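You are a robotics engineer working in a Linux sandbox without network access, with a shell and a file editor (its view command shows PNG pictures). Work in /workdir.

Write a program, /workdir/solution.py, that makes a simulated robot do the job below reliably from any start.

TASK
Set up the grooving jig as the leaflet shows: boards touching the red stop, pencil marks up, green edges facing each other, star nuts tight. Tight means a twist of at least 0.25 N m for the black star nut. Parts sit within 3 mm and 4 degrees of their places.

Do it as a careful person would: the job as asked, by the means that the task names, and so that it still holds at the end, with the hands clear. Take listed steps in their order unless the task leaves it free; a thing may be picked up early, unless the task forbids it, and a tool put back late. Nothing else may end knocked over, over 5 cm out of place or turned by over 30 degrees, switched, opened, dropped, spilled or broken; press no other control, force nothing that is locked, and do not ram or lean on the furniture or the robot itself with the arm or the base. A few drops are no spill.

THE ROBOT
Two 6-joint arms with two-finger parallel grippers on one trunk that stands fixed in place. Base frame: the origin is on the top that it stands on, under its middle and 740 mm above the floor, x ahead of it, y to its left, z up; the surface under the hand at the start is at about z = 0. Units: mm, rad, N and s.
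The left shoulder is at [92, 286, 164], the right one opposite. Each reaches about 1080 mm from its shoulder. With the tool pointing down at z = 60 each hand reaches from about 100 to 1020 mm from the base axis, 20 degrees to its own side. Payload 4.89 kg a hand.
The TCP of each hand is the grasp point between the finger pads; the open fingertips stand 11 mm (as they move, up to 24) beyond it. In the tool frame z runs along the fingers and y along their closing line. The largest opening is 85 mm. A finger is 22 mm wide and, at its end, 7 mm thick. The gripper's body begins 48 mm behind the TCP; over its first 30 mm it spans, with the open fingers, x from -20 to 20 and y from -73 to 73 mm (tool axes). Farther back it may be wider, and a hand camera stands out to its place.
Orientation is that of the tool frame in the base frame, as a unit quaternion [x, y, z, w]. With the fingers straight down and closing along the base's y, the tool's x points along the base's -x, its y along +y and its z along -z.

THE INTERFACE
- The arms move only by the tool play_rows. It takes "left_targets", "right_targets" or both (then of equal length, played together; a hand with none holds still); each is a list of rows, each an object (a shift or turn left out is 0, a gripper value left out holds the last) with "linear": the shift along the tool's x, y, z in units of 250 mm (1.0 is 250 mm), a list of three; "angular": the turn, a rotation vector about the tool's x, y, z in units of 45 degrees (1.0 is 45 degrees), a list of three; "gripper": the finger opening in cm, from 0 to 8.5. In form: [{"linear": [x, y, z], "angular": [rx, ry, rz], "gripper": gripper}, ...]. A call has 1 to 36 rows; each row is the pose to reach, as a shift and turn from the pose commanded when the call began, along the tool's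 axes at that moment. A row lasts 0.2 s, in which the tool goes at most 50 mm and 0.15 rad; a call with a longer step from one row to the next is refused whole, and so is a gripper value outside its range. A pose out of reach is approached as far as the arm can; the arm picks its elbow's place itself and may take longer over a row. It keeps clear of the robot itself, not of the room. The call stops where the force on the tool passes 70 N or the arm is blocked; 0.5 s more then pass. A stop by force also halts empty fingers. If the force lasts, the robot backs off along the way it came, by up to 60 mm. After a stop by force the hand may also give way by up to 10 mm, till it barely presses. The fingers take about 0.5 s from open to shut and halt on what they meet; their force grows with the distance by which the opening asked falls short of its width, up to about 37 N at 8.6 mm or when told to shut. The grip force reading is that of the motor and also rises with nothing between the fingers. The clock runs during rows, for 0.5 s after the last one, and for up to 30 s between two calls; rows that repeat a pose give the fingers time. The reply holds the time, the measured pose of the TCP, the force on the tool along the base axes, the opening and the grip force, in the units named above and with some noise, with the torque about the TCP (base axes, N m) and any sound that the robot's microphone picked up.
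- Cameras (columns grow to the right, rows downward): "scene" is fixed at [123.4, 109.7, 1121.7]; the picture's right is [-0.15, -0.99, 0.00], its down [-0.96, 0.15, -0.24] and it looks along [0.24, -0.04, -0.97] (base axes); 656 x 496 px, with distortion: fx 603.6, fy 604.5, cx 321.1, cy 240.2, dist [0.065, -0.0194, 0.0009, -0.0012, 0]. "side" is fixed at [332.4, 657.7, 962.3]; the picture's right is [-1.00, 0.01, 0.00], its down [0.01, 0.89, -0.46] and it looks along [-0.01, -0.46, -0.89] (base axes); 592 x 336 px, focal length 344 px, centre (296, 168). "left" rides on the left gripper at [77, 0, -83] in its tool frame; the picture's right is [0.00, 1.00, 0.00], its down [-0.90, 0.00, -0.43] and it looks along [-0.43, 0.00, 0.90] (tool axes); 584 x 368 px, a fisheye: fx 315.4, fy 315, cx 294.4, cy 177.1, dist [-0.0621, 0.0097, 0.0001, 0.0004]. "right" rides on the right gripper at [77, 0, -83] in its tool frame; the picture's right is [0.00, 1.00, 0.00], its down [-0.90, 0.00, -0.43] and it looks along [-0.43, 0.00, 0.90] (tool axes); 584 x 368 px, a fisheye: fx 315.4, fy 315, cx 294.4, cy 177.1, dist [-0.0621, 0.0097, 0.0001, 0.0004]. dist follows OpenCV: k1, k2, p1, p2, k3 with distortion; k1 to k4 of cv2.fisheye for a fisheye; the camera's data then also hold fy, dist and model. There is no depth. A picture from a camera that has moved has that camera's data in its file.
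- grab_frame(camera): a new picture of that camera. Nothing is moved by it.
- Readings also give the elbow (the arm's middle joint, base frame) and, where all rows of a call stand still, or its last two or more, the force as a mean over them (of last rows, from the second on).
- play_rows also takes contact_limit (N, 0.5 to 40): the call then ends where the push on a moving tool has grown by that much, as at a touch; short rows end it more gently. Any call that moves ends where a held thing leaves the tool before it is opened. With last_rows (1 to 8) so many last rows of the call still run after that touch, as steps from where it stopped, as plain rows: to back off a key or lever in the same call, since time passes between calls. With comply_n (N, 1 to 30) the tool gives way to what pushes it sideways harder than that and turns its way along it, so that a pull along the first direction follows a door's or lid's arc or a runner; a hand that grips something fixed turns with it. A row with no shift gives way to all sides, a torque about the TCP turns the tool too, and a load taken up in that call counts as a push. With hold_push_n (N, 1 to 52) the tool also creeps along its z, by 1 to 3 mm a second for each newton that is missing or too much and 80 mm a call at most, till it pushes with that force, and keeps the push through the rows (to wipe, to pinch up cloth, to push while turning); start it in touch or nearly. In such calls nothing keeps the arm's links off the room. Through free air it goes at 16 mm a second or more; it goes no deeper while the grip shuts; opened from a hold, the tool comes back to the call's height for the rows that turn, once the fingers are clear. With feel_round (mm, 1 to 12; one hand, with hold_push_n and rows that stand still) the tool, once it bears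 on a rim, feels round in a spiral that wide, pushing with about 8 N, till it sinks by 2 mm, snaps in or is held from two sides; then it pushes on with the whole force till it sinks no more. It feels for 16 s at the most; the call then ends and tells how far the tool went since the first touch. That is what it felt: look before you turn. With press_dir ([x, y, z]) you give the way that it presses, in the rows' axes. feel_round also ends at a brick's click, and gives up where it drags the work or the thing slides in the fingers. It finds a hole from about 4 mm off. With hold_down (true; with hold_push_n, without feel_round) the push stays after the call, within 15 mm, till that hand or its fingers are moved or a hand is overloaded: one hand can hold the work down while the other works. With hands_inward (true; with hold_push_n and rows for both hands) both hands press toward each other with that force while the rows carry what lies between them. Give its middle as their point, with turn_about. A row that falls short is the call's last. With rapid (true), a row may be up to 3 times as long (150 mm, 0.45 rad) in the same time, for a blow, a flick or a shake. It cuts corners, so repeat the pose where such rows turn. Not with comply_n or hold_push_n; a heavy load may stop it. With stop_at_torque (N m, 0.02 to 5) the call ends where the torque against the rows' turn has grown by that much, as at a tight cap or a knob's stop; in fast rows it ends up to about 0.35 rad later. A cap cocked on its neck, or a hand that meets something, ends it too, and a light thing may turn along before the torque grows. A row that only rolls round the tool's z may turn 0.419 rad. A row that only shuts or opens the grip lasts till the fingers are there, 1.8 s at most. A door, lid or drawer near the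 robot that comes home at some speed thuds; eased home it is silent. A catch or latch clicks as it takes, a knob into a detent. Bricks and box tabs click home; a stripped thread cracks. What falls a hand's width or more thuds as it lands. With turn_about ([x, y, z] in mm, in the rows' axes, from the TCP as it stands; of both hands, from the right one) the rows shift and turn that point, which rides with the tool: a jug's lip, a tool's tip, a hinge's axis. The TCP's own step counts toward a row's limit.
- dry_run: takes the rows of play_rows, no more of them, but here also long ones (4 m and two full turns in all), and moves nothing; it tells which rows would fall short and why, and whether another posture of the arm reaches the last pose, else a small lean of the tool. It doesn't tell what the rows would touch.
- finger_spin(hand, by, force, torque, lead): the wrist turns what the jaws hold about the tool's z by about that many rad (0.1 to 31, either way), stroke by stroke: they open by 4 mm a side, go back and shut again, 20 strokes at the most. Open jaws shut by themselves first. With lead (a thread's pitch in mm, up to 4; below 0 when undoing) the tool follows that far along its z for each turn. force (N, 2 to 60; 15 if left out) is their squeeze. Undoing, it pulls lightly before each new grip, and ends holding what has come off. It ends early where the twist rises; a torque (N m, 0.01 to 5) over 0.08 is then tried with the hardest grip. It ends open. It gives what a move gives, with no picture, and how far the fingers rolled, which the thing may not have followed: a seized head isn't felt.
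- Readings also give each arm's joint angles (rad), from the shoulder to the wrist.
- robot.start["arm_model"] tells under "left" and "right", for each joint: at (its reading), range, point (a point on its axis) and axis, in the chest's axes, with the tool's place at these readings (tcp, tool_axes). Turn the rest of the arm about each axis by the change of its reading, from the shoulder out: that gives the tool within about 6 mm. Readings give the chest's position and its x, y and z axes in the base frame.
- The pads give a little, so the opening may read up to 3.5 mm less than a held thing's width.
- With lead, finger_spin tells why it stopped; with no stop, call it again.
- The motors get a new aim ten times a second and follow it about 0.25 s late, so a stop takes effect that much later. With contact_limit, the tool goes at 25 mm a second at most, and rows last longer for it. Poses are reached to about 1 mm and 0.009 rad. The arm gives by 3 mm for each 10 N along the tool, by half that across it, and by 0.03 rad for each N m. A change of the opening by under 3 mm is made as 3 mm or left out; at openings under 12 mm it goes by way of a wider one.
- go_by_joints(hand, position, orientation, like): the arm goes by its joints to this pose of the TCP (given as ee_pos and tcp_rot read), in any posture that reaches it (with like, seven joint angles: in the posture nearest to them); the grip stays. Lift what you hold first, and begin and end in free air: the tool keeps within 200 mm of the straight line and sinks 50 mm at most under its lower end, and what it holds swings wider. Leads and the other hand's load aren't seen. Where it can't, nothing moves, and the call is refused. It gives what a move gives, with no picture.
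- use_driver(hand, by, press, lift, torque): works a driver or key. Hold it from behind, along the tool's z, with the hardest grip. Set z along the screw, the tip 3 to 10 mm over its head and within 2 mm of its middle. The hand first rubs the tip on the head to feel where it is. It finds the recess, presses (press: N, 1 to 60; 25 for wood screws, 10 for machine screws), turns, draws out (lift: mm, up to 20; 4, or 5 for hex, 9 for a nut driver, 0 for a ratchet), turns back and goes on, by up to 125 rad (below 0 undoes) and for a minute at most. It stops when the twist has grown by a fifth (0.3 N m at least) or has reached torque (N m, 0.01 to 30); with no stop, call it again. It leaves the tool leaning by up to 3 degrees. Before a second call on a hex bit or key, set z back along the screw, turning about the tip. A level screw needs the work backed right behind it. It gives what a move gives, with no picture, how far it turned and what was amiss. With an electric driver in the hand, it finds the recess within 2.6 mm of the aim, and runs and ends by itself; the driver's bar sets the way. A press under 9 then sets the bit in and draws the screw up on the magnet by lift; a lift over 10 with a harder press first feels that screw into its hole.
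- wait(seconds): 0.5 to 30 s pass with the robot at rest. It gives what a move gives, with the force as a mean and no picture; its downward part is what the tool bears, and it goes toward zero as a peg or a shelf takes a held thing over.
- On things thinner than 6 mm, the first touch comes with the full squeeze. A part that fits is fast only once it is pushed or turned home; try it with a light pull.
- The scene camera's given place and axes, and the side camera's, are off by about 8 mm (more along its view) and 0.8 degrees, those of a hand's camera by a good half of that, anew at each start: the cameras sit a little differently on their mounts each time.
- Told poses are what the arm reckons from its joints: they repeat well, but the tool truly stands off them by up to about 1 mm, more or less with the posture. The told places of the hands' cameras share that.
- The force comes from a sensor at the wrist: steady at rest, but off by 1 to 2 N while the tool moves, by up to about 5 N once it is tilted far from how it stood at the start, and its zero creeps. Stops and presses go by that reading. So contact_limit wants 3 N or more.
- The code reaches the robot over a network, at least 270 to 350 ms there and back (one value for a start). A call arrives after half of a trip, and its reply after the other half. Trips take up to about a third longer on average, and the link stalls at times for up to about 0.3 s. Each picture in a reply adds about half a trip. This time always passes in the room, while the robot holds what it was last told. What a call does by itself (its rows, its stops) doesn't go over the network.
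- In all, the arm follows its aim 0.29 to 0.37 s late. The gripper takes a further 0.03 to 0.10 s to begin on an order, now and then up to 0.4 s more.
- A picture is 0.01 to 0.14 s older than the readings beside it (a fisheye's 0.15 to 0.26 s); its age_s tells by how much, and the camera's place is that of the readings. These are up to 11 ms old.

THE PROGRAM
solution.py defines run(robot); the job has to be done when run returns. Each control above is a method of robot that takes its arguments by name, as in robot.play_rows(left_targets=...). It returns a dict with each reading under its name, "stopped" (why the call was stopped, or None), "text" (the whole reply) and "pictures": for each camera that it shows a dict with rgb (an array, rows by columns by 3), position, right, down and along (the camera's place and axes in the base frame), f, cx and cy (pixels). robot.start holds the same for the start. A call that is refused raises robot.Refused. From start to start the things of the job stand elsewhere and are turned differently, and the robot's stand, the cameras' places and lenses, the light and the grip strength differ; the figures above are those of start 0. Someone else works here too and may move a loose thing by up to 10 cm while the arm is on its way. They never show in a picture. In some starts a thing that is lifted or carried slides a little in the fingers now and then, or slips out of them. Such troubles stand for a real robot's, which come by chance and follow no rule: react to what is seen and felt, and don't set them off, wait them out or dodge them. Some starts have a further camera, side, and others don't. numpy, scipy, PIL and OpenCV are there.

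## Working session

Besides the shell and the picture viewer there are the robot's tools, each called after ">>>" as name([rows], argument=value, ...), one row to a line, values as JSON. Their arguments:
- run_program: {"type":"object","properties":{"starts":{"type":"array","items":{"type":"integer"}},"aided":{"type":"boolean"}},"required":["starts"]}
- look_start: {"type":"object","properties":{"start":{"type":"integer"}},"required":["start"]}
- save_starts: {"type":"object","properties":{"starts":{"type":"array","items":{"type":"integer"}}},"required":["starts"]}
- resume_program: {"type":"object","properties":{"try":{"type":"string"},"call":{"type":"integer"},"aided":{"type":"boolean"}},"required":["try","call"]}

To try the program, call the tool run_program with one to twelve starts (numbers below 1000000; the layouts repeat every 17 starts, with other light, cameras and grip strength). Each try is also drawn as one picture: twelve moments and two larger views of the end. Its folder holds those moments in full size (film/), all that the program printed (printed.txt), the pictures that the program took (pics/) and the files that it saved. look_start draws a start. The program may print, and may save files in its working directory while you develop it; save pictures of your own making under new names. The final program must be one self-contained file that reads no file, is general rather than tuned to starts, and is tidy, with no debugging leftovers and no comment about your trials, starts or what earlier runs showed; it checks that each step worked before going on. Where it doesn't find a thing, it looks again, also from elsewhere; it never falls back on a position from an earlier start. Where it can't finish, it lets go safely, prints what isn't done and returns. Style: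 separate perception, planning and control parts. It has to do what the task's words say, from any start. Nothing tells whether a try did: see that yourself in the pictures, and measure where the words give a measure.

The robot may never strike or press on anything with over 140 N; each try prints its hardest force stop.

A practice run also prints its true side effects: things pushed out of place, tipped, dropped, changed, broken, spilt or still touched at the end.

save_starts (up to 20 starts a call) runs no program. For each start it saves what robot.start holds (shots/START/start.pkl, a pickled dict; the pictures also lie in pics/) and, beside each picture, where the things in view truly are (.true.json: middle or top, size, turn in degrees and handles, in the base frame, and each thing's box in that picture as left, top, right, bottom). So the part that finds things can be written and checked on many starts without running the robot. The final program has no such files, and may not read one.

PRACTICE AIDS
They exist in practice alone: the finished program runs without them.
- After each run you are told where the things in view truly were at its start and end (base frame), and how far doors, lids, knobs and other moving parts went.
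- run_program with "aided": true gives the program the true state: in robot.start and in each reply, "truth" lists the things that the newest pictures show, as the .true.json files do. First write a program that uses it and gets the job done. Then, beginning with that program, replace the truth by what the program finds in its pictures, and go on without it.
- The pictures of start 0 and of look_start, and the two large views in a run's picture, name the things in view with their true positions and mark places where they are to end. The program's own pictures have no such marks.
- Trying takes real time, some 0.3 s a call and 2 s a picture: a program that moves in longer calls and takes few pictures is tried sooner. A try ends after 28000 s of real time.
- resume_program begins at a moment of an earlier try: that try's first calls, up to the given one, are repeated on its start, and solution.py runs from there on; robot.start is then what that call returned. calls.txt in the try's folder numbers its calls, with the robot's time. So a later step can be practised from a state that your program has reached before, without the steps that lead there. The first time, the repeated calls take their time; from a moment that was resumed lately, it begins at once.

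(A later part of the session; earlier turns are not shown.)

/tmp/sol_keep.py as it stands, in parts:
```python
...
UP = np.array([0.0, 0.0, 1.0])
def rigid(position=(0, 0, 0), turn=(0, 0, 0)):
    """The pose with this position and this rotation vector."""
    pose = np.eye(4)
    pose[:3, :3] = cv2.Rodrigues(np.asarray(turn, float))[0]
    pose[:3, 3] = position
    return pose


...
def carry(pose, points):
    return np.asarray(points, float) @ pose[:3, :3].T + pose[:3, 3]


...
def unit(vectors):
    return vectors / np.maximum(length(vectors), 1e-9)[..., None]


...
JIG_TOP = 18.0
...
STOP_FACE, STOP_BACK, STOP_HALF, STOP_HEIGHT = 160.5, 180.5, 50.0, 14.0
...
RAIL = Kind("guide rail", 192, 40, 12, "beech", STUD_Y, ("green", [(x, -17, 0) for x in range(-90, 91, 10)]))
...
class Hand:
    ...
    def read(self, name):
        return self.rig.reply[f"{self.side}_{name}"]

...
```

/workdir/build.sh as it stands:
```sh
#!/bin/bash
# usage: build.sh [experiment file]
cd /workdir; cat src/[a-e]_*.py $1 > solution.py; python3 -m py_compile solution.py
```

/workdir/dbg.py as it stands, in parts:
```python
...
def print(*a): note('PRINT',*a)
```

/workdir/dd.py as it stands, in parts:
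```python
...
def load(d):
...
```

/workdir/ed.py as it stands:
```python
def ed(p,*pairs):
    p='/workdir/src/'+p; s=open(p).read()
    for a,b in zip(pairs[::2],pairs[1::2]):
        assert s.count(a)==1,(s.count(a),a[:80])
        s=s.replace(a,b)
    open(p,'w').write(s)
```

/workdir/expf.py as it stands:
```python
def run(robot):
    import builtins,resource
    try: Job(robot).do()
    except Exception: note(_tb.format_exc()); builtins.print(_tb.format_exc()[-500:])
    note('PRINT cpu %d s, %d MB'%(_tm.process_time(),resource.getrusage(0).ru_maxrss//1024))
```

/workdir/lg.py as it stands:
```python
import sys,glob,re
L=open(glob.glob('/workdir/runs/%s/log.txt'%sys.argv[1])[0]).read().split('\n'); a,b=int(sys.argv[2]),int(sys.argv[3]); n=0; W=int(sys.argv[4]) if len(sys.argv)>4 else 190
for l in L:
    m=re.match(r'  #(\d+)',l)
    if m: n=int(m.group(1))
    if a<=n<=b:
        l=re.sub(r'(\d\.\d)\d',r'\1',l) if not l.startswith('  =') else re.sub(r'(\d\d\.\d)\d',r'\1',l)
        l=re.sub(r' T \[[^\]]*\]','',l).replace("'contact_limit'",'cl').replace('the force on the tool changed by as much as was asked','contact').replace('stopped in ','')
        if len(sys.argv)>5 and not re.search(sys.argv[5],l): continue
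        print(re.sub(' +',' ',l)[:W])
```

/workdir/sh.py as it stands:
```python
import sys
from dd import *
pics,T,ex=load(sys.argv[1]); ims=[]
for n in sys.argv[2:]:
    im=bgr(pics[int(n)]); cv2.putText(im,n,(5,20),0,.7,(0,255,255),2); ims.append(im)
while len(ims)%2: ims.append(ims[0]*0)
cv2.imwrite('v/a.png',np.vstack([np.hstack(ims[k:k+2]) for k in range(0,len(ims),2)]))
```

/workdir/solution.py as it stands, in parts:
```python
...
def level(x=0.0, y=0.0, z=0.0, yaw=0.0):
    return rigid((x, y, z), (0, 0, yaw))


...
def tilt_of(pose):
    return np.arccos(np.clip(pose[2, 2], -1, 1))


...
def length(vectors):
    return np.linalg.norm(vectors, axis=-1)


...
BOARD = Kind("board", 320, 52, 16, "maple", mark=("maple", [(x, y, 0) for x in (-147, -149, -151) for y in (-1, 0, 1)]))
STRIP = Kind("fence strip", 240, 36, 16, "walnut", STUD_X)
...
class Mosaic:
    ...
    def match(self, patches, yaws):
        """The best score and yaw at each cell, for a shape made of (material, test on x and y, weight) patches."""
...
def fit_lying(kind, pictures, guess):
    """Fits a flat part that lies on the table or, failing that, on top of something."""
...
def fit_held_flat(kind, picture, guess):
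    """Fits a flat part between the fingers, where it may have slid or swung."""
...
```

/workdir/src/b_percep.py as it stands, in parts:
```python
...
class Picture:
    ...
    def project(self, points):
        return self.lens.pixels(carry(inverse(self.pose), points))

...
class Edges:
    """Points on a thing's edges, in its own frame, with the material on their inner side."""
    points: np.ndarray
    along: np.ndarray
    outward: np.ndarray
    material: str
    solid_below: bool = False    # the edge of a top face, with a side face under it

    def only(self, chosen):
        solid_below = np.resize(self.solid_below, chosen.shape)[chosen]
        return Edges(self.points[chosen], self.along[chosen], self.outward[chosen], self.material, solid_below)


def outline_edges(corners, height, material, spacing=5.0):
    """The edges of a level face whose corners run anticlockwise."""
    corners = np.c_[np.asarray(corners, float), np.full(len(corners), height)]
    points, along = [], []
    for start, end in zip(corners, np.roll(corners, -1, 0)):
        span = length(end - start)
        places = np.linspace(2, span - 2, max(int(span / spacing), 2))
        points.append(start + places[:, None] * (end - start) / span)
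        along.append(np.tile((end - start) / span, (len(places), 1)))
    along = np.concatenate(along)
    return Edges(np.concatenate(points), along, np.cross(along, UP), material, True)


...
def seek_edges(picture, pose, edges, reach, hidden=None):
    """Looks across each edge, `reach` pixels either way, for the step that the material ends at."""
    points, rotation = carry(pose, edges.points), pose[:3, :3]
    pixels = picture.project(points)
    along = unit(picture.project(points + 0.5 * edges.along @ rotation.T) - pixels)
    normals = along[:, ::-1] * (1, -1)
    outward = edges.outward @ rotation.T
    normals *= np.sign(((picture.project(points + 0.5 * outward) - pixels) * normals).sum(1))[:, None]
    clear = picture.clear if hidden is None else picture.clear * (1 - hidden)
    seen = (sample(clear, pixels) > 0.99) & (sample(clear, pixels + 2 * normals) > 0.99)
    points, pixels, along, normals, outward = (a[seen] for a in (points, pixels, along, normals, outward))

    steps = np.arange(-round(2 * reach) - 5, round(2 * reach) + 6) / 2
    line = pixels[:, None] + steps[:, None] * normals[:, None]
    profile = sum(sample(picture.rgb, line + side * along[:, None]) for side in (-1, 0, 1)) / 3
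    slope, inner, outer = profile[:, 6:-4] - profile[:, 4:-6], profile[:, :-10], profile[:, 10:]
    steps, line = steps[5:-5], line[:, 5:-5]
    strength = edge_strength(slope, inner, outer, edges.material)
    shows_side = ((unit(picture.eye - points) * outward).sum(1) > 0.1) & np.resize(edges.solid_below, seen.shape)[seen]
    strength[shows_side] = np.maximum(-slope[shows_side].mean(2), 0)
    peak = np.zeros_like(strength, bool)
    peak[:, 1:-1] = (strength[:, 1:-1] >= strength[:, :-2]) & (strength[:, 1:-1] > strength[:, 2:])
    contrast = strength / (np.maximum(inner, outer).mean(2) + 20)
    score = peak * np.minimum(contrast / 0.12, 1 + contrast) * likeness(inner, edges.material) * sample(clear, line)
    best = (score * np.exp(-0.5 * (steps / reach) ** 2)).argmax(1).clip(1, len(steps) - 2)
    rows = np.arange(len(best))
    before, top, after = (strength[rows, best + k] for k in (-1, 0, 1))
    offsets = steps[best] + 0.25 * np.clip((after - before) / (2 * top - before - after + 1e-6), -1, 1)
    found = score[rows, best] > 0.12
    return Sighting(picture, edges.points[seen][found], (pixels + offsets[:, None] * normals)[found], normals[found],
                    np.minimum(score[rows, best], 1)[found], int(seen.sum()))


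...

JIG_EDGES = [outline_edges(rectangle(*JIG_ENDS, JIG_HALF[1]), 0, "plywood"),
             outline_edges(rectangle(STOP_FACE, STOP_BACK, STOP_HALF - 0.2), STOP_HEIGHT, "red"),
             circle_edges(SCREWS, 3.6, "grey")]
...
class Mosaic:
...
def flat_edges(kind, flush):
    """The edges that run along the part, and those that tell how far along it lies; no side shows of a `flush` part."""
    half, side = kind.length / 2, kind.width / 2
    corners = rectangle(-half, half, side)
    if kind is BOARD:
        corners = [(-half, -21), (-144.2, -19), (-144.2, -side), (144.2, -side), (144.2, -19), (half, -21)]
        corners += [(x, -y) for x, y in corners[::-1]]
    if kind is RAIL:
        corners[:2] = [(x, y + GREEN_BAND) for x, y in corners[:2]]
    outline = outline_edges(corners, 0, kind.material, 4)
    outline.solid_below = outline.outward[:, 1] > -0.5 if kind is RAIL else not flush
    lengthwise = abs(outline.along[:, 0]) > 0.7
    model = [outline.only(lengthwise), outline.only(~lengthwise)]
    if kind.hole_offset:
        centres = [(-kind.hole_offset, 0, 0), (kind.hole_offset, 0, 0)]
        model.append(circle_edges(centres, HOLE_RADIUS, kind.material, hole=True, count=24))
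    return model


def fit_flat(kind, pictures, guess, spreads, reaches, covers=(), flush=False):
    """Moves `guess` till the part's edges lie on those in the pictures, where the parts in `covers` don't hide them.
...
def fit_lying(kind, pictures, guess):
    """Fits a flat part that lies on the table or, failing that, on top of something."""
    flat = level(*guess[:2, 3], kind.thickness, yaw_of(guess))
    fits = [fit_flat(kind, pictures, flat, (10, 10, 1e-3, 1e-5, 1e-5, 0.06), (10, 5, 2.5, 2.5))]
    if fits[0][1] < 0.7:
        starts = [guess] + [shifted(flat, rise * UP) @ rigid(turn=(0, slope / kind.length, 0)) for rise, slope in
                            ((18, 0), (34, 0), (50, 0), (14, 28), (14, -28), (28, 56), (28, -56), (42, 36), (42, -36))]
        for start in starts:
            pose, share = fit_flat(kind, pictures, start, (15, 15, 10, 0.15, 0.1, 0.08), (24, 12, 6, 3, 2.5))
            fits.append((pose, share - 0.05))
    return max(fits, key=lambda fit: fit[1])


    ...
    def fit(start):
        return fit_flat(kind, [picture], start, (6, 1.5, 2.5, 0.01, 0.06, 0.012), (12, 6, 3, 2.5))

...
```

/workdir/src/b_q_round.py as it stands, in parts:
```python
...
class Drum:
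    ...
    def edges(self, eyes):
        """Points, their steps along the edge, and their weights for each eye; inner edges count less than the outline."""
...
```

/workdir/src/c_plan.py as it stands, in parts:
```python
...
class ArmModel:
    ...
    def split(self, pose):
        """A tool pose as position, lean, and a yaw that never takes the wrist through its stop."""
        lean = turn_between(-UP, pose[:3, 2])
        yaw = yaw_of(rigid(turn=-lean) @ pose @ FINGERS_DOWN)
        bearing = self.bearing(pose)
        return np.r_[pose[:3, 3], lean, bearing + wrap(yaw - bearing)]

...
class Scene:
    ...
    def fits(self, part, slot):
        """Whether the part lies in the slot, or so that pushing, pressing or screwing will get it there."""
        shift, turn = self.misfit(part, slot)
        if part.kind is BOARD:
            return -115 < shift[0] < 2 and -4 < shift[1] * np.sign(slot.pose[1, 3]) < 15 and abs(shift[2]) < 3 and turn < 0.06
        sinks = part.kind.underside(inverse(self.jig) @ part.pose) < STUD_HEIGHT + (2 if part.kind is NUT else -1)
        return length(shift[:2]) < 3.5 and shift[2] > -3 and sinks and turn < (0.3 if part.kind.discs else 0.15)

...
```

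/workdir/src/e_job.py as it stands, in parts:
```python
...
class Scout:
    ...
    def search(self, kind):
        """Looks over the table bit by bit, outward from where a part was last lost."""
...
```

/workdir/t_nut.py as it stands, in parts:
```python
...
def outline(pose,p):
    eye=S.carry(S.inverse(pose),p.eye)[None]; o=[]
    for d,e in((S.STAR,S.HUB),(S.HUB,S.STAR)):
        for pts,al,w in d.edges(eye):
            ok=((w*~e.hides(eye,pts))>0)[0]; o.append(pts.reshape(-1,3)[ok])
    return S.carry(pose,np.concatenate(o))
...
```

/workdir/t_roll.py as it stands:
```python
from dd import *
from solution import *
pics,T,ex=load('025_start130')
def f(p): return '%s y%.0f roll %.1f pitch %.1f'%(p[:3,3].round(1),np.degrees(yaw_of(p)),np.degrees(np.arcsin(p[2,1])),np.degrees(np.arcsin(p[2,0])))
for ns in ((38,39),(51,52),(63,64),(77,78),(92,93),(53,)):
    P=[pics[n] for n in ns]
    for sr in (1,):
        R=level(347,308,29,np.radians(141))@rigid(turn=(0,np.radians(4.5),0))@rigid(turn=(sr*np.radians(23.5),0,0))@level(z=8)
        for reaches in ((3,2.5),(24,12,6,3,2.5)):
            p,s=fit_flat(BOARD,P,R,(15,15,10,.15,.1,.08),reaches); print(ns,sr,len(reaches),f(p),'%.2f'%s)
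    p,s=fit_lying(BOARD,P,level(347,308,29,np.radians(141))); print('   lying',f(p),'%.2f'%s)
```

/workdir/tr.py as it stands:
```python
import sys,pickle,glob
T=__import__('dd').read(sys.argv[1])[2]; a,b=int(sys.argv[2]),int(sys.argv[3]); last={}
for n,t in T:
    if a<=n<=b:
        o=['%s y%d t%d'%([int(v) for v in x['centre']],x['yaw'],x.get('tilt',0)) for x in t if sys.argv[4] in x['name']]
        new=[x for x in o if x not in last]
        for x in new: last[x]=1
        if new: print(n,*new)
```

View /workdir/v/a.png

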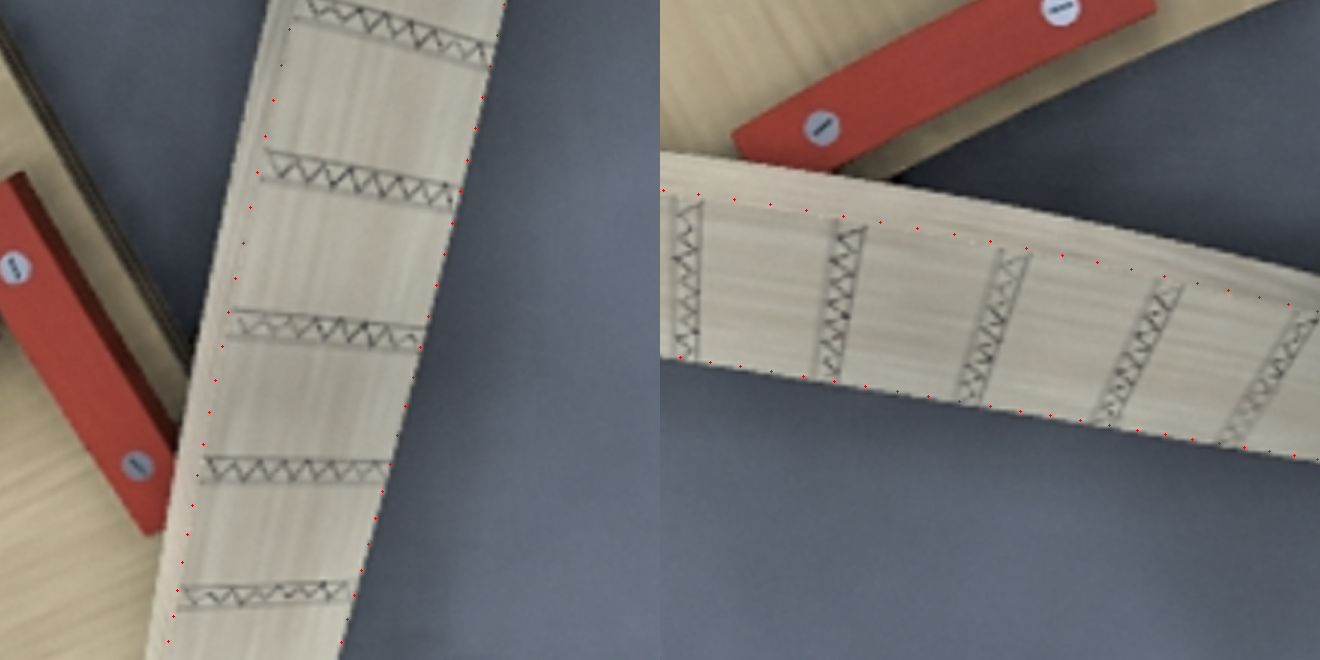

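```bash
cd /workdir && python3 - <<'E'
from ed import ed
ed('b_percep.py',
"""    solid_below: bool = False    # the edge of a top face, with a side face under it
""","""    side_height: float = 0.0    # of the side face under the edge of a top face
""",
"""        solid_below = np.resize(self.solid_below, chosen.shape)[chosen]
        return Edges(self.points[chosen], self.along[chosen], self.outward[chosen], self.material, solid_below)
""","""        side_height = np.resize(self.side_height, chosen.shape)[chosen]
        return Edges(self.points[chosen], self.along[chosen], self.outward[chosen], self.material, side_height)
""",
"def outline_edges(corners, height, material, spacing=5.0):","def outline_edges(corners, height, material, side_height, spacing=5.0):",
"np.cross(along, UP), material, True)","np.cross(along, UP), material, side_height)",
"""    \"\"\"Looks across each edge, `reach` pixels either way, for the step that the material ends at.\"\"\"
    points, rotation = carry(pose, edges.points), pose[:3, :3]
    pixels = picture.project(points)
    along = unit(picture.project(points + 0.5 * edges.along @ rotation.T) - pixels)
    normals = along[:, ::-1] * (1, -1)
    outward = edges.outward @ rotation.T
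""","""    \"\"\"Looks across each edge, `reach` pixels either way, for the step that the material ends at.

    A side face shows as a shade; one that is turned upward is as bright as the top, so its lower edge is sought.\"\"\"
    rotation = pose[:3, :3]
    outward = edges.outward @ rotation.T
    shows_side = ((unit(picture.eye - carry(pose, edges.points)) * outward).sum(1) > 0.1) & (edges.side_height > 0)
    shaded = shows_side & (outward[:, 2] < 0.17)
    own_points = edges.points - np.outer((shows_side & ~shaded) * edges.side_height, UP)
    points = carry(pose, own_points)
    pixels = picture.project(points)
    along = unit(picture.project(points + 0.5 * edges.along @ rotation.T) - pixels)
    normals = along[:, ::-1] * (1, -1)
""",
"    points, pixels, along, normals, outward = (a[seen] for a in (points, pixels, along, normals, outward))\n",
"    own_points, pixels, along, normals, shaded = (values[seen] for values in (own_points, pixels, along, normals, shaded))\n",
"""    shows_side = ((unit(picture.eye - points) * outward).sum(1) > 0.1) & np.resize(edges.solid_below, seen.shape)[seen]
    strength[shows_side] = np.maximum(-slope[shows_side].mean(2), 0)
""","""    strength[shaded] = np.maximum(-slope[shaded].mean(2), 0)
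""",
"edges.points[seen][found]","own_points[found]",
'JIG_HALF[1]), 0, "plywood")','JIG_HALF[1]), 0, "plywood", JIG_TOP)',
'STOP_HEIGHT, "red"),','STOP_HEIGHT, "red", STOP_HEIGHT),',
"""    outline = outline_edges(corners, 0, kind.material, 4)
    outline.solid_below = outline.outward[:, 1] > -0.5 if kind is RAIL else not flush
""","""    outline = outline_edges(corners, 0, kind.material, 0 if flush else kind.thickness, 4)
    if kind is RAIL:
        outline.side_height = outline.side_height * (outline.outward[:, 1] > -0.5)
""",
"""        for start in starts:
            pose, share = fit_flat(kind, pictures, start, (15, 15, 10, 0.15, 0.1, 0.08), (24, 12, 6, 3, 2.5))
            fits.append((pose, share - 0.05))
    return max(fits, key=lambda fit: fit[1])
""","""        fits += [fit_freely(start, (24, 12, 6, 3, 2.5)) for start in starts]
        best = max(fits[1:], key=lambda fit: fit[1])[0] @ rigid(kind.middle)
        fits += [fit_freely(best @ rigid(turn=(roll, 0, 0)) @ rigid(-kind.middle), (12, 6, 3, 2.5)) for roll in (-0.7, -0.35, 0.35, 0.7)]
    return max(fits, key=lambda fit: fit[1])
""",
"""    \"\"\"Fits a flat part that lies on the table or, failing that, on top of something.\"\"\"
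""","""    \"\"\"Fits a flat part that lies on the table or, failing that, on top of something.\"\"\"
    def fit_freely(start, reaches):
        pose, share = fit_flat(kind, pictures, start, (15, 15, 10, 0.15, 0.1, 0.08), reaches)
        return pose, share - 0.05

""")
E
grep -n "solid_below" src/*.py; ./build.sh; python3 t_roll.py
```

```text
(38, 39) 1 2 [348.9 311.5  36. ] y141 roll 23.5 pitch -4.5 0.99
(38, 39) 1 5 [348.9 311.5  36. ] y141 roll 23.5 pitch -4.5 0.99
   lying [348.9 311.5  36. ] y141 roll 23.5 pitch -4.5 0.94
(51, 52) 1 2 [348.1 311.7  37.9] y141 roll 25.0 pitch -4.5 0.90
(51, 52) 1 5 [348.1 311.8  37.9] y141 roll 25.0 pitch -4.5 0.90
   lying [348.1 311.7  37.9] y141 roll 25.0 pitch -4.5 0.85
(63, 64) 1 2 [349.  311.2  36.4] y141 roll 23.9 pitch -4.4 1.00
(63, 64) 1 5 [349.  311.2  36.4] y141 roll 23.9 pitch -4.4 1.00
   lying [349.1 311.2  36.4] y141 roll 23.9 pitch -4.4 0.95
(77, 78) 1 2 [349.  311.3  36.3] y141 roll 23.9 pitch -4.6 0.99
(77, 78) 1 5 [349.  311.3  36.3] y141 roll 23.9 pitch -4.6 0.99
   lying [349.  311.3  36.3] y141 roll 23.9 pitch -4.6 0.94
(92, 93) 1 2 [348.6 311.4  37.1] y141 roll 24.5 pitch -4.6 0.99
(92, 93) 1 5 [348.6 311.4  37.1] y141 roll 24.5 pitch -4.6 0.99
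   lying [348.6 311.4  37.1] y141 roll 24.5 pitch -4.6 0.94
(53,) 1 2 [349.4 311.1  36.8] y141 roll 23.6 pitch -4.4 0.96
(53,) 1 5 [349.4 311.1  36.8] y141 roll 23.6 pitch -4.4 0.96
   lying [349.5 311.   36.8] y141 roll 23.6 pitch -4.4 0.91
```

```bash
cd /workdir && for r in 128:99 128:301 128:329 129:526 130:673 133:238; do s=${r%:*}; n=${r#*:}; echo "== $s"; python3 lg.py 025_start$s $((n-5)) $n 190 "> take|held|refit_round|^ #[0-9]+ t" | sed 's/ndarray.*) -> /->/' ; done 2>&1
```

```text
== 128
 #99 t268.4 l 4r <339.1 357.1 66.3 y-1.1 t179.6> F [ 0. -0.1 0. ] gap 42.3 0.1 STOP row 4 (left hand): the held thing left the tool; the commanded pose is now the measured one
! Setback in take row 4 (left hand): the held thing left the tool; the commanded pose is now the measured one
PRINT board 2: row 4 (left hand): the held thing left the tool; the commanded pose is now the measured one
== 128
 #301 t725.2 r 6r <346.8 -415.2 114.3 y135.0 t179.5> F [-0.4 0.4 0.5] gap 30.4 0.0 STOP row 6 (right hand): the held thing left the tool; the commanded pose is now the measured one
! Setback in take row 6 (right hand): the held thing left the tool; the commanded pose is now the measured one
PRINT guide rail 2: row 6 (right hand): the held thing left the tool; the commanded pose is now the measured one
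== 128
 #329 t803.0 r 6r <347.1 -415.5 114.2 y136.2 t179.8> F [-0.5 0.3 0.3] gap 30.4 0.0 STOP row 6 (right hand): the held thing left the tool; the commanded pose is now the measured one
! Setback in take row 6 (right hand): the held thing left the tool; the commanded pose is now the measured one
PRINT guide rail 2: row 6 (right hand): the held thing left the tool; the commanded pose is now the measured one
== 129
 = refit_round star nut, (pic181), <346.4 -385.2 25.0 y-59.5 t0.00>, ->(<346.3 -385.3 24.9 y-59.5 t0.04>, 1.13) 0.4s
 = refit_round star nut, (pic182), <346.3 -385.3 24.9 y-59.5 t0.04>, ->(<346.3 -385.4 24.8 y-59.5 t0.12>, 1.16) 0.4s
 #526 t1492.7 r 6r <346.5 -385.6 109.4 y120.4 t179.6> F [ 0.3 -0.8 -0.2] gap 29.3 0.0 STOP row 6 (right hand): the held thing left the tool; the commanded pose is now the measured one
! Setback in take row 6 (right hand): the held thing left the tool; the commanded pose is now the measured one
PRINT star nut 4: row 6 (right hand): the held thing left the tool; the commanded pose is now the measured one
== 130
 = refit_round star nut, (pic253), <379.3 -191.9 24.3 y0.13 t0.00>, ->(<379.3 -192.2 24.4 y0.13 t0.11>, 1.23) 0.3s
 = refit_round star nut, (pic254), <379.3 -192.2 24.4 y0.13 t0.11>, ->(<379.6 -192.6 24.5 y0.13 t0.09>, 1.24) 0.3s
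 #673 t1968.8 r 6r <379.7 -193.0 109.3 y-179.6 t179.6> F [ 0.2 0.4 -0.3] gap 30.1 0.0 STOP row 6 (right hand): the held thing left the tool; the commanded pose is now the measured one
! Setback in take row 6 (right hand): the held thing left the tool; the commanded pose is now the measured one
PRINT star nut 3: row 6 (right hand): the held thing left the tool; the commanded pose is now the measured one
== 133
 = fit_held_flat guide rail, pic82, <100.8 -264.9 101.0 y-61.8 t0.88> -> (<114.4 -289.4 88.5 y-61.4 t21.8>, 0.54) 1.2s
 = fit_held_flat guide rail, pic83, <220.0 -163.4 98.2 y178.8 t1.07> -> (<220.9 -163.7 101.3 y178.7 t2.94>, 0.31) 1.3s
```

```bash
cd /workdir && python3 lg.py 025_start128 293 301 230; python3 lg.py 025_start128 322 329 230 "> take|^ #[0-9]+ t";  python3 lg.py 025_start128 350 358 230 "> take|^ #[0-9]+ t"; python3 tr.py 025_start128 296 358 "rail"; python3 lg.py 025_start133 226 244 230 "> |^ #[0-9]+ t"; python3 tr.py 025_start133 226 246 "rail"
```

```text
 #293 t711.0 r 7r <348.4 -416.1 145.5 y-117.0 t179.6> F [0. 0.5 0.1] gap 85.2 0.2 
 #294 look right pic106 <348.4 -416.1 145.5 y-117.0 t179.6>
 = fit_lying guide rail, (pic105, pic106), <348.0 -416.0 12.0 y-45.0 t0.00> -> (<347.1 -415.3 12.0 y-44.6 t0.00>, 1.00) 0.1s
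 = measure_lying guide rail, (pic105, pic106), <348.0 -416.0 12.0 y-45.0 t0.00> -> <347.1 -415.3 12.0 y-44.6 t0.00> 0.1s
> take Grip(right guide rail<347.1 -415.3 12.0 y-44.6 t0.0> hold<0.0 0.0 12.8 y180.0 t180.0> o58)
 #295 t715.8 r 16r <347.3 -415.7 113.8 y135.6 t179.6> F [-0.4 0.7 0.6] gap 58.5 0.1 
 #296 look right pic107 <347.3 -415.7 113.8 y135.6 t179.6>
 = measure_again guide rail, pic107, <347.1 -415.3 12.0 y-44.6 t0.00> -> <347.0 -415.4 12.0 y-44.6 t0.00> 0.0s
 #297 t718.2 r 4r <347.2 -415.5 53.3 y135.0 t179.6> F [-0.3 0.6 0.6] gap 58.5 0.0 
 #298 look right pic108 <347.2 -415.5 53.3 y135.0 t179.6>
 = measure_again guide rail, pic108, <347.0 -415.4 12.0 y-44.6 t0.00> -> <347.2 -415.6 12.0 y-44.6 t0.00> 0.0s
 #299 t721.6 r 9r {cl: 4.0} <347.3 -415.6 25.3 y135.0 t179.6> F [-0.2 0.6 1. ] gap 58.5 0.1 
 #300 t723.2 r 2r <347.4 -415.6 25.4 y135.0 t179.5> F [0. 0.4 1.3] gap 40.0 19.2 
 #301 t725.2 r 6r <346.8 -415.2 114.3 y135.0 t179.5> F [-0.4 0.4 0.5] gap 30.4 0.0 STOP row 6 (right hand): the held thing left the tool; the commanded pose is now the measured one
! Setback in take row 6 (right hand): the held thing left the tool; the commanded pose is now the measured one
PRINT guide rail 2: row 6 (right hand): the held thing left the tool; the commanded pose is now the measured one
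> recover 
> take Grip(right guide rail<347.1 -415.4 12.0 y-43.7 t0.0> hold<0.0 0.0 12.8 y180.0 t180.0> o58)
> take Grip(right guide rail<341.3 -421.2 12.0 y-43.0 t0.0> hold<0.0 0.0 12.8 y180.0 t180.0> o58)
296 [347, -416, 6] y45 t0 [230, 43, 40] y90 t0
300 [348, -416, 6] y45 t0
301 [348, -416, 6] y46 t0
328 [348, -415, 6] y46 t0
329 [342, -422, 6] y47 t0
 #226 t463.2 r 26r <43.3 -210.7 177.0 y-44.6 t154.4> F [0.7 0. 1.4] gap 84.8 0.0 
 = fit_lying guide rail, (pic78, pic79), <99.6 -266.4 12.0 y-63.6 t0.00> -> (<99.0 -266.4 12.0 y-62.9 t0.00>, 1.00) 0.1s
 = measure_lying guide rail, (pic78, pic79), <99.6 -266.4 12.0 y-63.6 t0.00> -> <99.0 -266.4 12.0 y-62.9 t0.00> 0.1s
> regrip guide rail<99.0 -266.4 12.0 y-62.9 t0.0>, (<279.9 66.9 46.2 y-179.8 t0.0>)
< regrip (Grip(right guide rail<99.0 -266.4 12.0 y-62.9 t0.0> hold<-11.1 0.0 13.8 y180.0 t150.0> o58), <220.0 -160.0 12.0 y180.0 t0.0>)
> take Grip(right guide rail<99.0 -266.4 12.0 y-62.9 t0.0> hold<-11.1 0.0 13.8 y180.0 t150.0> o58)
 #228 t471.1 r 28r <93.8 -256.4 114.9 y116.8 t150.1> F [ 0.5 -0.3 0.8] gap 58.0 0.0 
 = measure_again guide rail, pic80, <99.0 -266.4 12.0 y-62.9 t0.00> -> <98.9 -266.5 12.0 y-62.9 t0.00> 0.0s
 #230 t473.3 r 4r <94.1 -256.8 54.2 y116.8 t150.1> F [0. 0. 0.7] gap 58.0 0.0 
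 = measure_again guide rail, pic81, <98.9 -266.5 12.0 y-62.9 t0.00> -> <98.6 -266.5 12.0 y-62.9 t0.00> 0.0s
 #232 t476.5 r 9r {cl: 4.0} <93.3 -257.2 26.0 y116.8 t150.1> F [0.3 0.2 0.5] gap 58.0 0.1 
 #233 t478.0 r 2r <93.3 -257.1 26.2 y116.8 t150.1> F [0.6 0. 1.3] gap 40.0 37.0 
 #234 t480.1 r 6r <95.1 -255.7 115.3 y117.3 t150.2> F [ 5.6 2.3 -3.1] gap 40.8 39.7 
 = fit_held_flat guide rail, pic82, <100.8 -264.9 101.0 y-61.8 t0.88> -> (<114.4 -289.4 88.5 y-61.4 t21.8>, 0.54) 1.2s
> set_down right, <220.0 -160.0 12.0 y180.0 t0.0>
 #236 t490.8 r 36r <231.9 -166.8 125.2 y-54.7 t138.9> F [ 0.2 0.1 -2.2] gap 40.8 38.8 
 #237 t493.5 r 9r <266.2 -163.7 108.3 y-1.8 t128.0> F [ 0.6 0. -2.5] gap 40.8 38.9 
 = fit_held_flat guide rail, pic83, <220.0 -163.4 98.2 y178.8 t1.07> -> (<220.9 -163.7 101.3 y178.7 t2.94>, 0.31) 1.3s
> recover 
 #239 t496.6 r 2r <266.2 -163.7 130.0 y-1.9 t128.0> F [ 0.6 0.6 -2.8] gap 40.8 38.9 
> release right
 #240 t503.5 r 34r {cl: 4.0} <266.2 -162.8 23.7 y-1.5 t127.3> F [ 0.2 0. -1.5] gap 40.0 37.3 STOP row 30 (right hand): contact; the commanded pose now lies on the row's line, as far along as 
 #241 t505.0 r 2r <265.9 -162.9 23.7 y-1.5 t127.9> F [ 0.9 0.2 -1.7] gap 58.0 0.0 
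 #242 t507.1 r 6r <266.0 -163.6 113.2 y-1.5 t127.9> F [ 0.7 0.5 -2.2] gap 58.0 0.1 
 #243 t513.5 r 27r <220.2 -163.5 210.4 y-148.6 t179.6> F [ 0.5 0.4 -0.5] gap 84.8 0.0 
226 [280, 192, 40] y90 t0 [99, -266, 6] y27 t0
233 [98, -266, 6] y27 t0
234 [100, -263, 92] y29 t30
236 [217, -171, 105] y-129 t45
237 [249, -164, 90] y-90 t8
239 [249, -164, 111] y-90 t8
240 [248, -163, 6] y-90 t0
```

```bash
cd /workdir && python3 sh.py 025_start133 80 82; grep -n "#23[3-6] " -A1 runs/025_start133/log.txt | cut -c1-250
```

```text
425:  #233 t478.0  r 2r  <93.30 -257.10 26.20 y116.80 t150.14> F [0.6 0.  1.3] T [0.05 0.11 0.01] gap 40.0 37.0 
426:  #234 t480.1  r 6r  <95.10 -255.70 115.30 y117.38 t150.27> F [ 5.6  2.3 -3.1] T [ 0.4  -0.23  0.57] gap 40.8 39.7 
427:  #235 look right pic82 <95.10 -255.70 115.30 y117.38 t150.27>
428-  = fit_held_flat guide rail, pic82, <100.82 -264.93 101.08 y-61.89 t0.88> -> (<114.43 -289.48 88.55 y-61.49 t21.80>, 0.54) 1.2s
--
431:  #236 t490.8  r 36r  <231.90 -166.80 125.20 y-54.70 t138.92> F [ 0.2  0.1 -2.2] T [ 0.03  0.11 -0.04] gap 40.8 38.8 
432-  #237 t493.5  r 9r  <266.20 -163.70 108.30 y-1.84 t128.05> F [ 0.6  0.  -2.5] T [ 0.06  0.2  -0.05] gap 40.8 38.9 
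```

View /workdir/v/a.png

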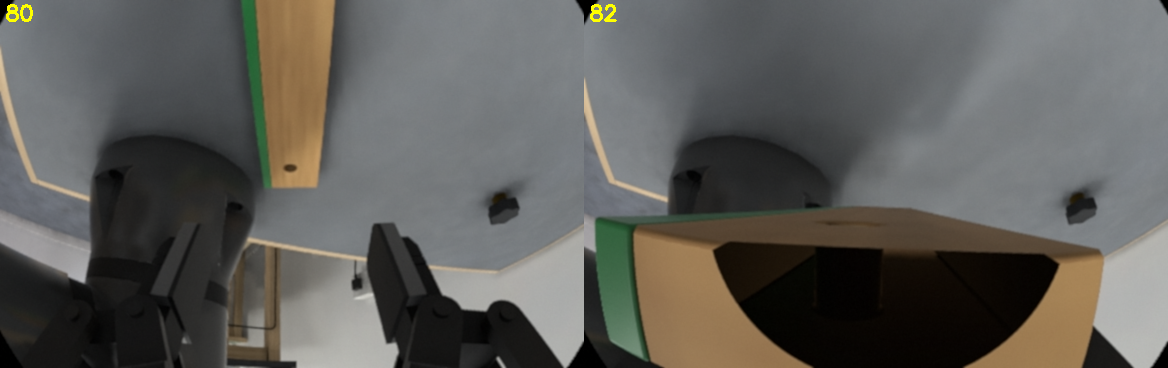

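```bash
cd /workdir && python3 - <<'E'
import glob,re,collections
out=[]
for f in sorted(glob.glob('runs/01[5-9]*/log.txt')+glob.glob('runs/02*/log.txt')):
    L=open(f).read().split('\n'); seq=[]
    for k,l in enumerate(L):
        if 'finger_spin' in l and l.startswith('  #'):
            m=re.search(r'rolled: (\S+) \| strokes: (\d+)',L[k+1]); 
            if m: seq.append((float(m.group(1)),'T' if 'torque asked' in l else 'F' if 'passed its' in l else ('?'+l.split('STOP')[1][:40] if 'STOP' in l else '')))
        elif seq and l.startswith('  #'):
            i=next((i for i,s in enumerate(seq) if s[1]=='T'),None)
            out.append((f[5:-8],round(sum(s[0] for s in seq[:(i or 99)+1]),1),seq[i+1:] if i is not None else seq,[s[1] for s in seq[:i or 0] if s[1]])); seq=[]
print(len(out)); import numpy as np
print(np.percentile([o[1] for o in out],[0,5,25,50,75,95,100]))
print(collections.Counter(str(o[2])+str(o[3]) for o in out).most_common(40))
E
grep -h "hardest at" runs/019_start91/log.txt | head -1
```

```text
100
[33.   33.2  33.8  33.9  34.1  36.72 38.2 ]
[("[(0.0, 'T')][]", 66), ('[][]', 29), ("[(0.122, 'T')][]", 1), ("[]['F']", 1), ("[(0.454, 'T')][]", 1), ("[(0.087, 'T')][]", 1), ("[(0.0, 'F'), (0.0, 'T')][]", 1)]
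      TEXT stops so far: 1, the hardest at 70 N | fingers rolled: 0.157 | strokes: 1
```

```bash
cd /workdir && cat t_recal.py | head -20; timeout 200 python3 t_recal.py 025_start120 025_start133 2>&1 | tail; cat > t_reg.py <<'E'
# replays logged fit_held_flat / measure_placed-free calls and compares shares
import glob,re,sys,numpy as np,dd
from solution import *
num=r'(-?\d+\.\d+)'
P=re.compile('<%s %s %s y%s t%s>'%((num,)*5)); K={'board':BOARD,'fence strip':STRIP,'guide rail':RAIL}
for f in sorted(glob.glob('runs/%s/log.txt'%sys.argv[1])):
    pics,T,ex=dd.load(f[:-8]); o=[]
    for l in open(f):
        m=re.match(r'  = (fit_held_flat|fit_lying) (board|fence strip|guide rail), \(?(pic\d+(?:, pic\d+)?)\)?, <',l)
        if not m: continue
        g,w=[np.array(list(map(float,x))) for x in P.findall(l)[:2]]; s0=float(re.search(r'>, (\S+)\)',l.split('->')[1]).group(1))
        ps=[pics[int(n)] for n in re.findall(r'\d+',m.group(3))]; G=level(*g[:3],np.radians(g[3]))
        if g[4]>1.5: continue
        p,s=fit_held_flat(K[m.group(2)],ps[0],G) if 'held' in m.group(1) else fit_lying(K[m.group(2)],ps,G)
        if abs(s-s0)>.05 or length(p[:3,3]-w[:3])>.7: o.append('%s %s %.2f>%.2f d%.1f t%.0f>%.0f'%(m.group(1)[4:8],m.group(3),s0,s,length(p[:3,3]-w[:3]),w[4],np.degrees(tilt_of(p))))
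    print(f[5:-8],o,flush=True)
E
timeout 350 python3 t_reg.py "025*"
```

```text
from dd import *
from solution import *
import sys
for r in sys.argv[1:]:
    pics,T,ex=load(r); jig=ex['jig']
    L=open('runs/%s/log.txt'%r).read().split('\n')
    ov=[pics[k] for k in range(4)]; old={p.side:p.lens.correction.copy() for p in ov}
    for p in ov: p.lens.correction=p.lens.correction*0 if p.lens.correction.ndim==1 else np.eye(4); p.lens.calibrated=False
    pics.c.clear(); ov=[pics[k] for k in range(4)]
    g=find_jig(ov); print(r,'found',(inverse(jig)@g)[:3,3],end=' ')
    for side in ('left','right'):
        close=[pics[k] for k in range(4,16) if pics[k].side==side]
        fit,share=calibrate(close,g); print(side,(inverse(jig)@fit)[:3,3],'%.2f'%share,end=' ')
    print()
025_start120 found [-8.57 -1.5  -0.02] left [-0.26 -0.08 -0.05] 0.91 right [0.26 0.08 0.05] 0.87 
025_start133 found [-6.56  3.96 -0.23] left [ 0.37  0.25 -0.02] 0.89 right [-0.37 -0.25  0.02] 0.86 
025_start120 ['held pic52 0.83>0.91 d0.1 t0>0']
025_start121 []
025_start128 []
025_start129 []
025_start130 ['lyin pic75, pic76 0.89>0.94 d0.1 t24>24']
025_start132 []
025_start133 ['held pic82 0.54>0.39 d61.2 t22>21', 'held pic83 0.31>0.44 d14.6 t3>2']
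```

```bash
cd /workdir && ./build.sh "dbg.py expf.py"
```

```text
(no output)
```

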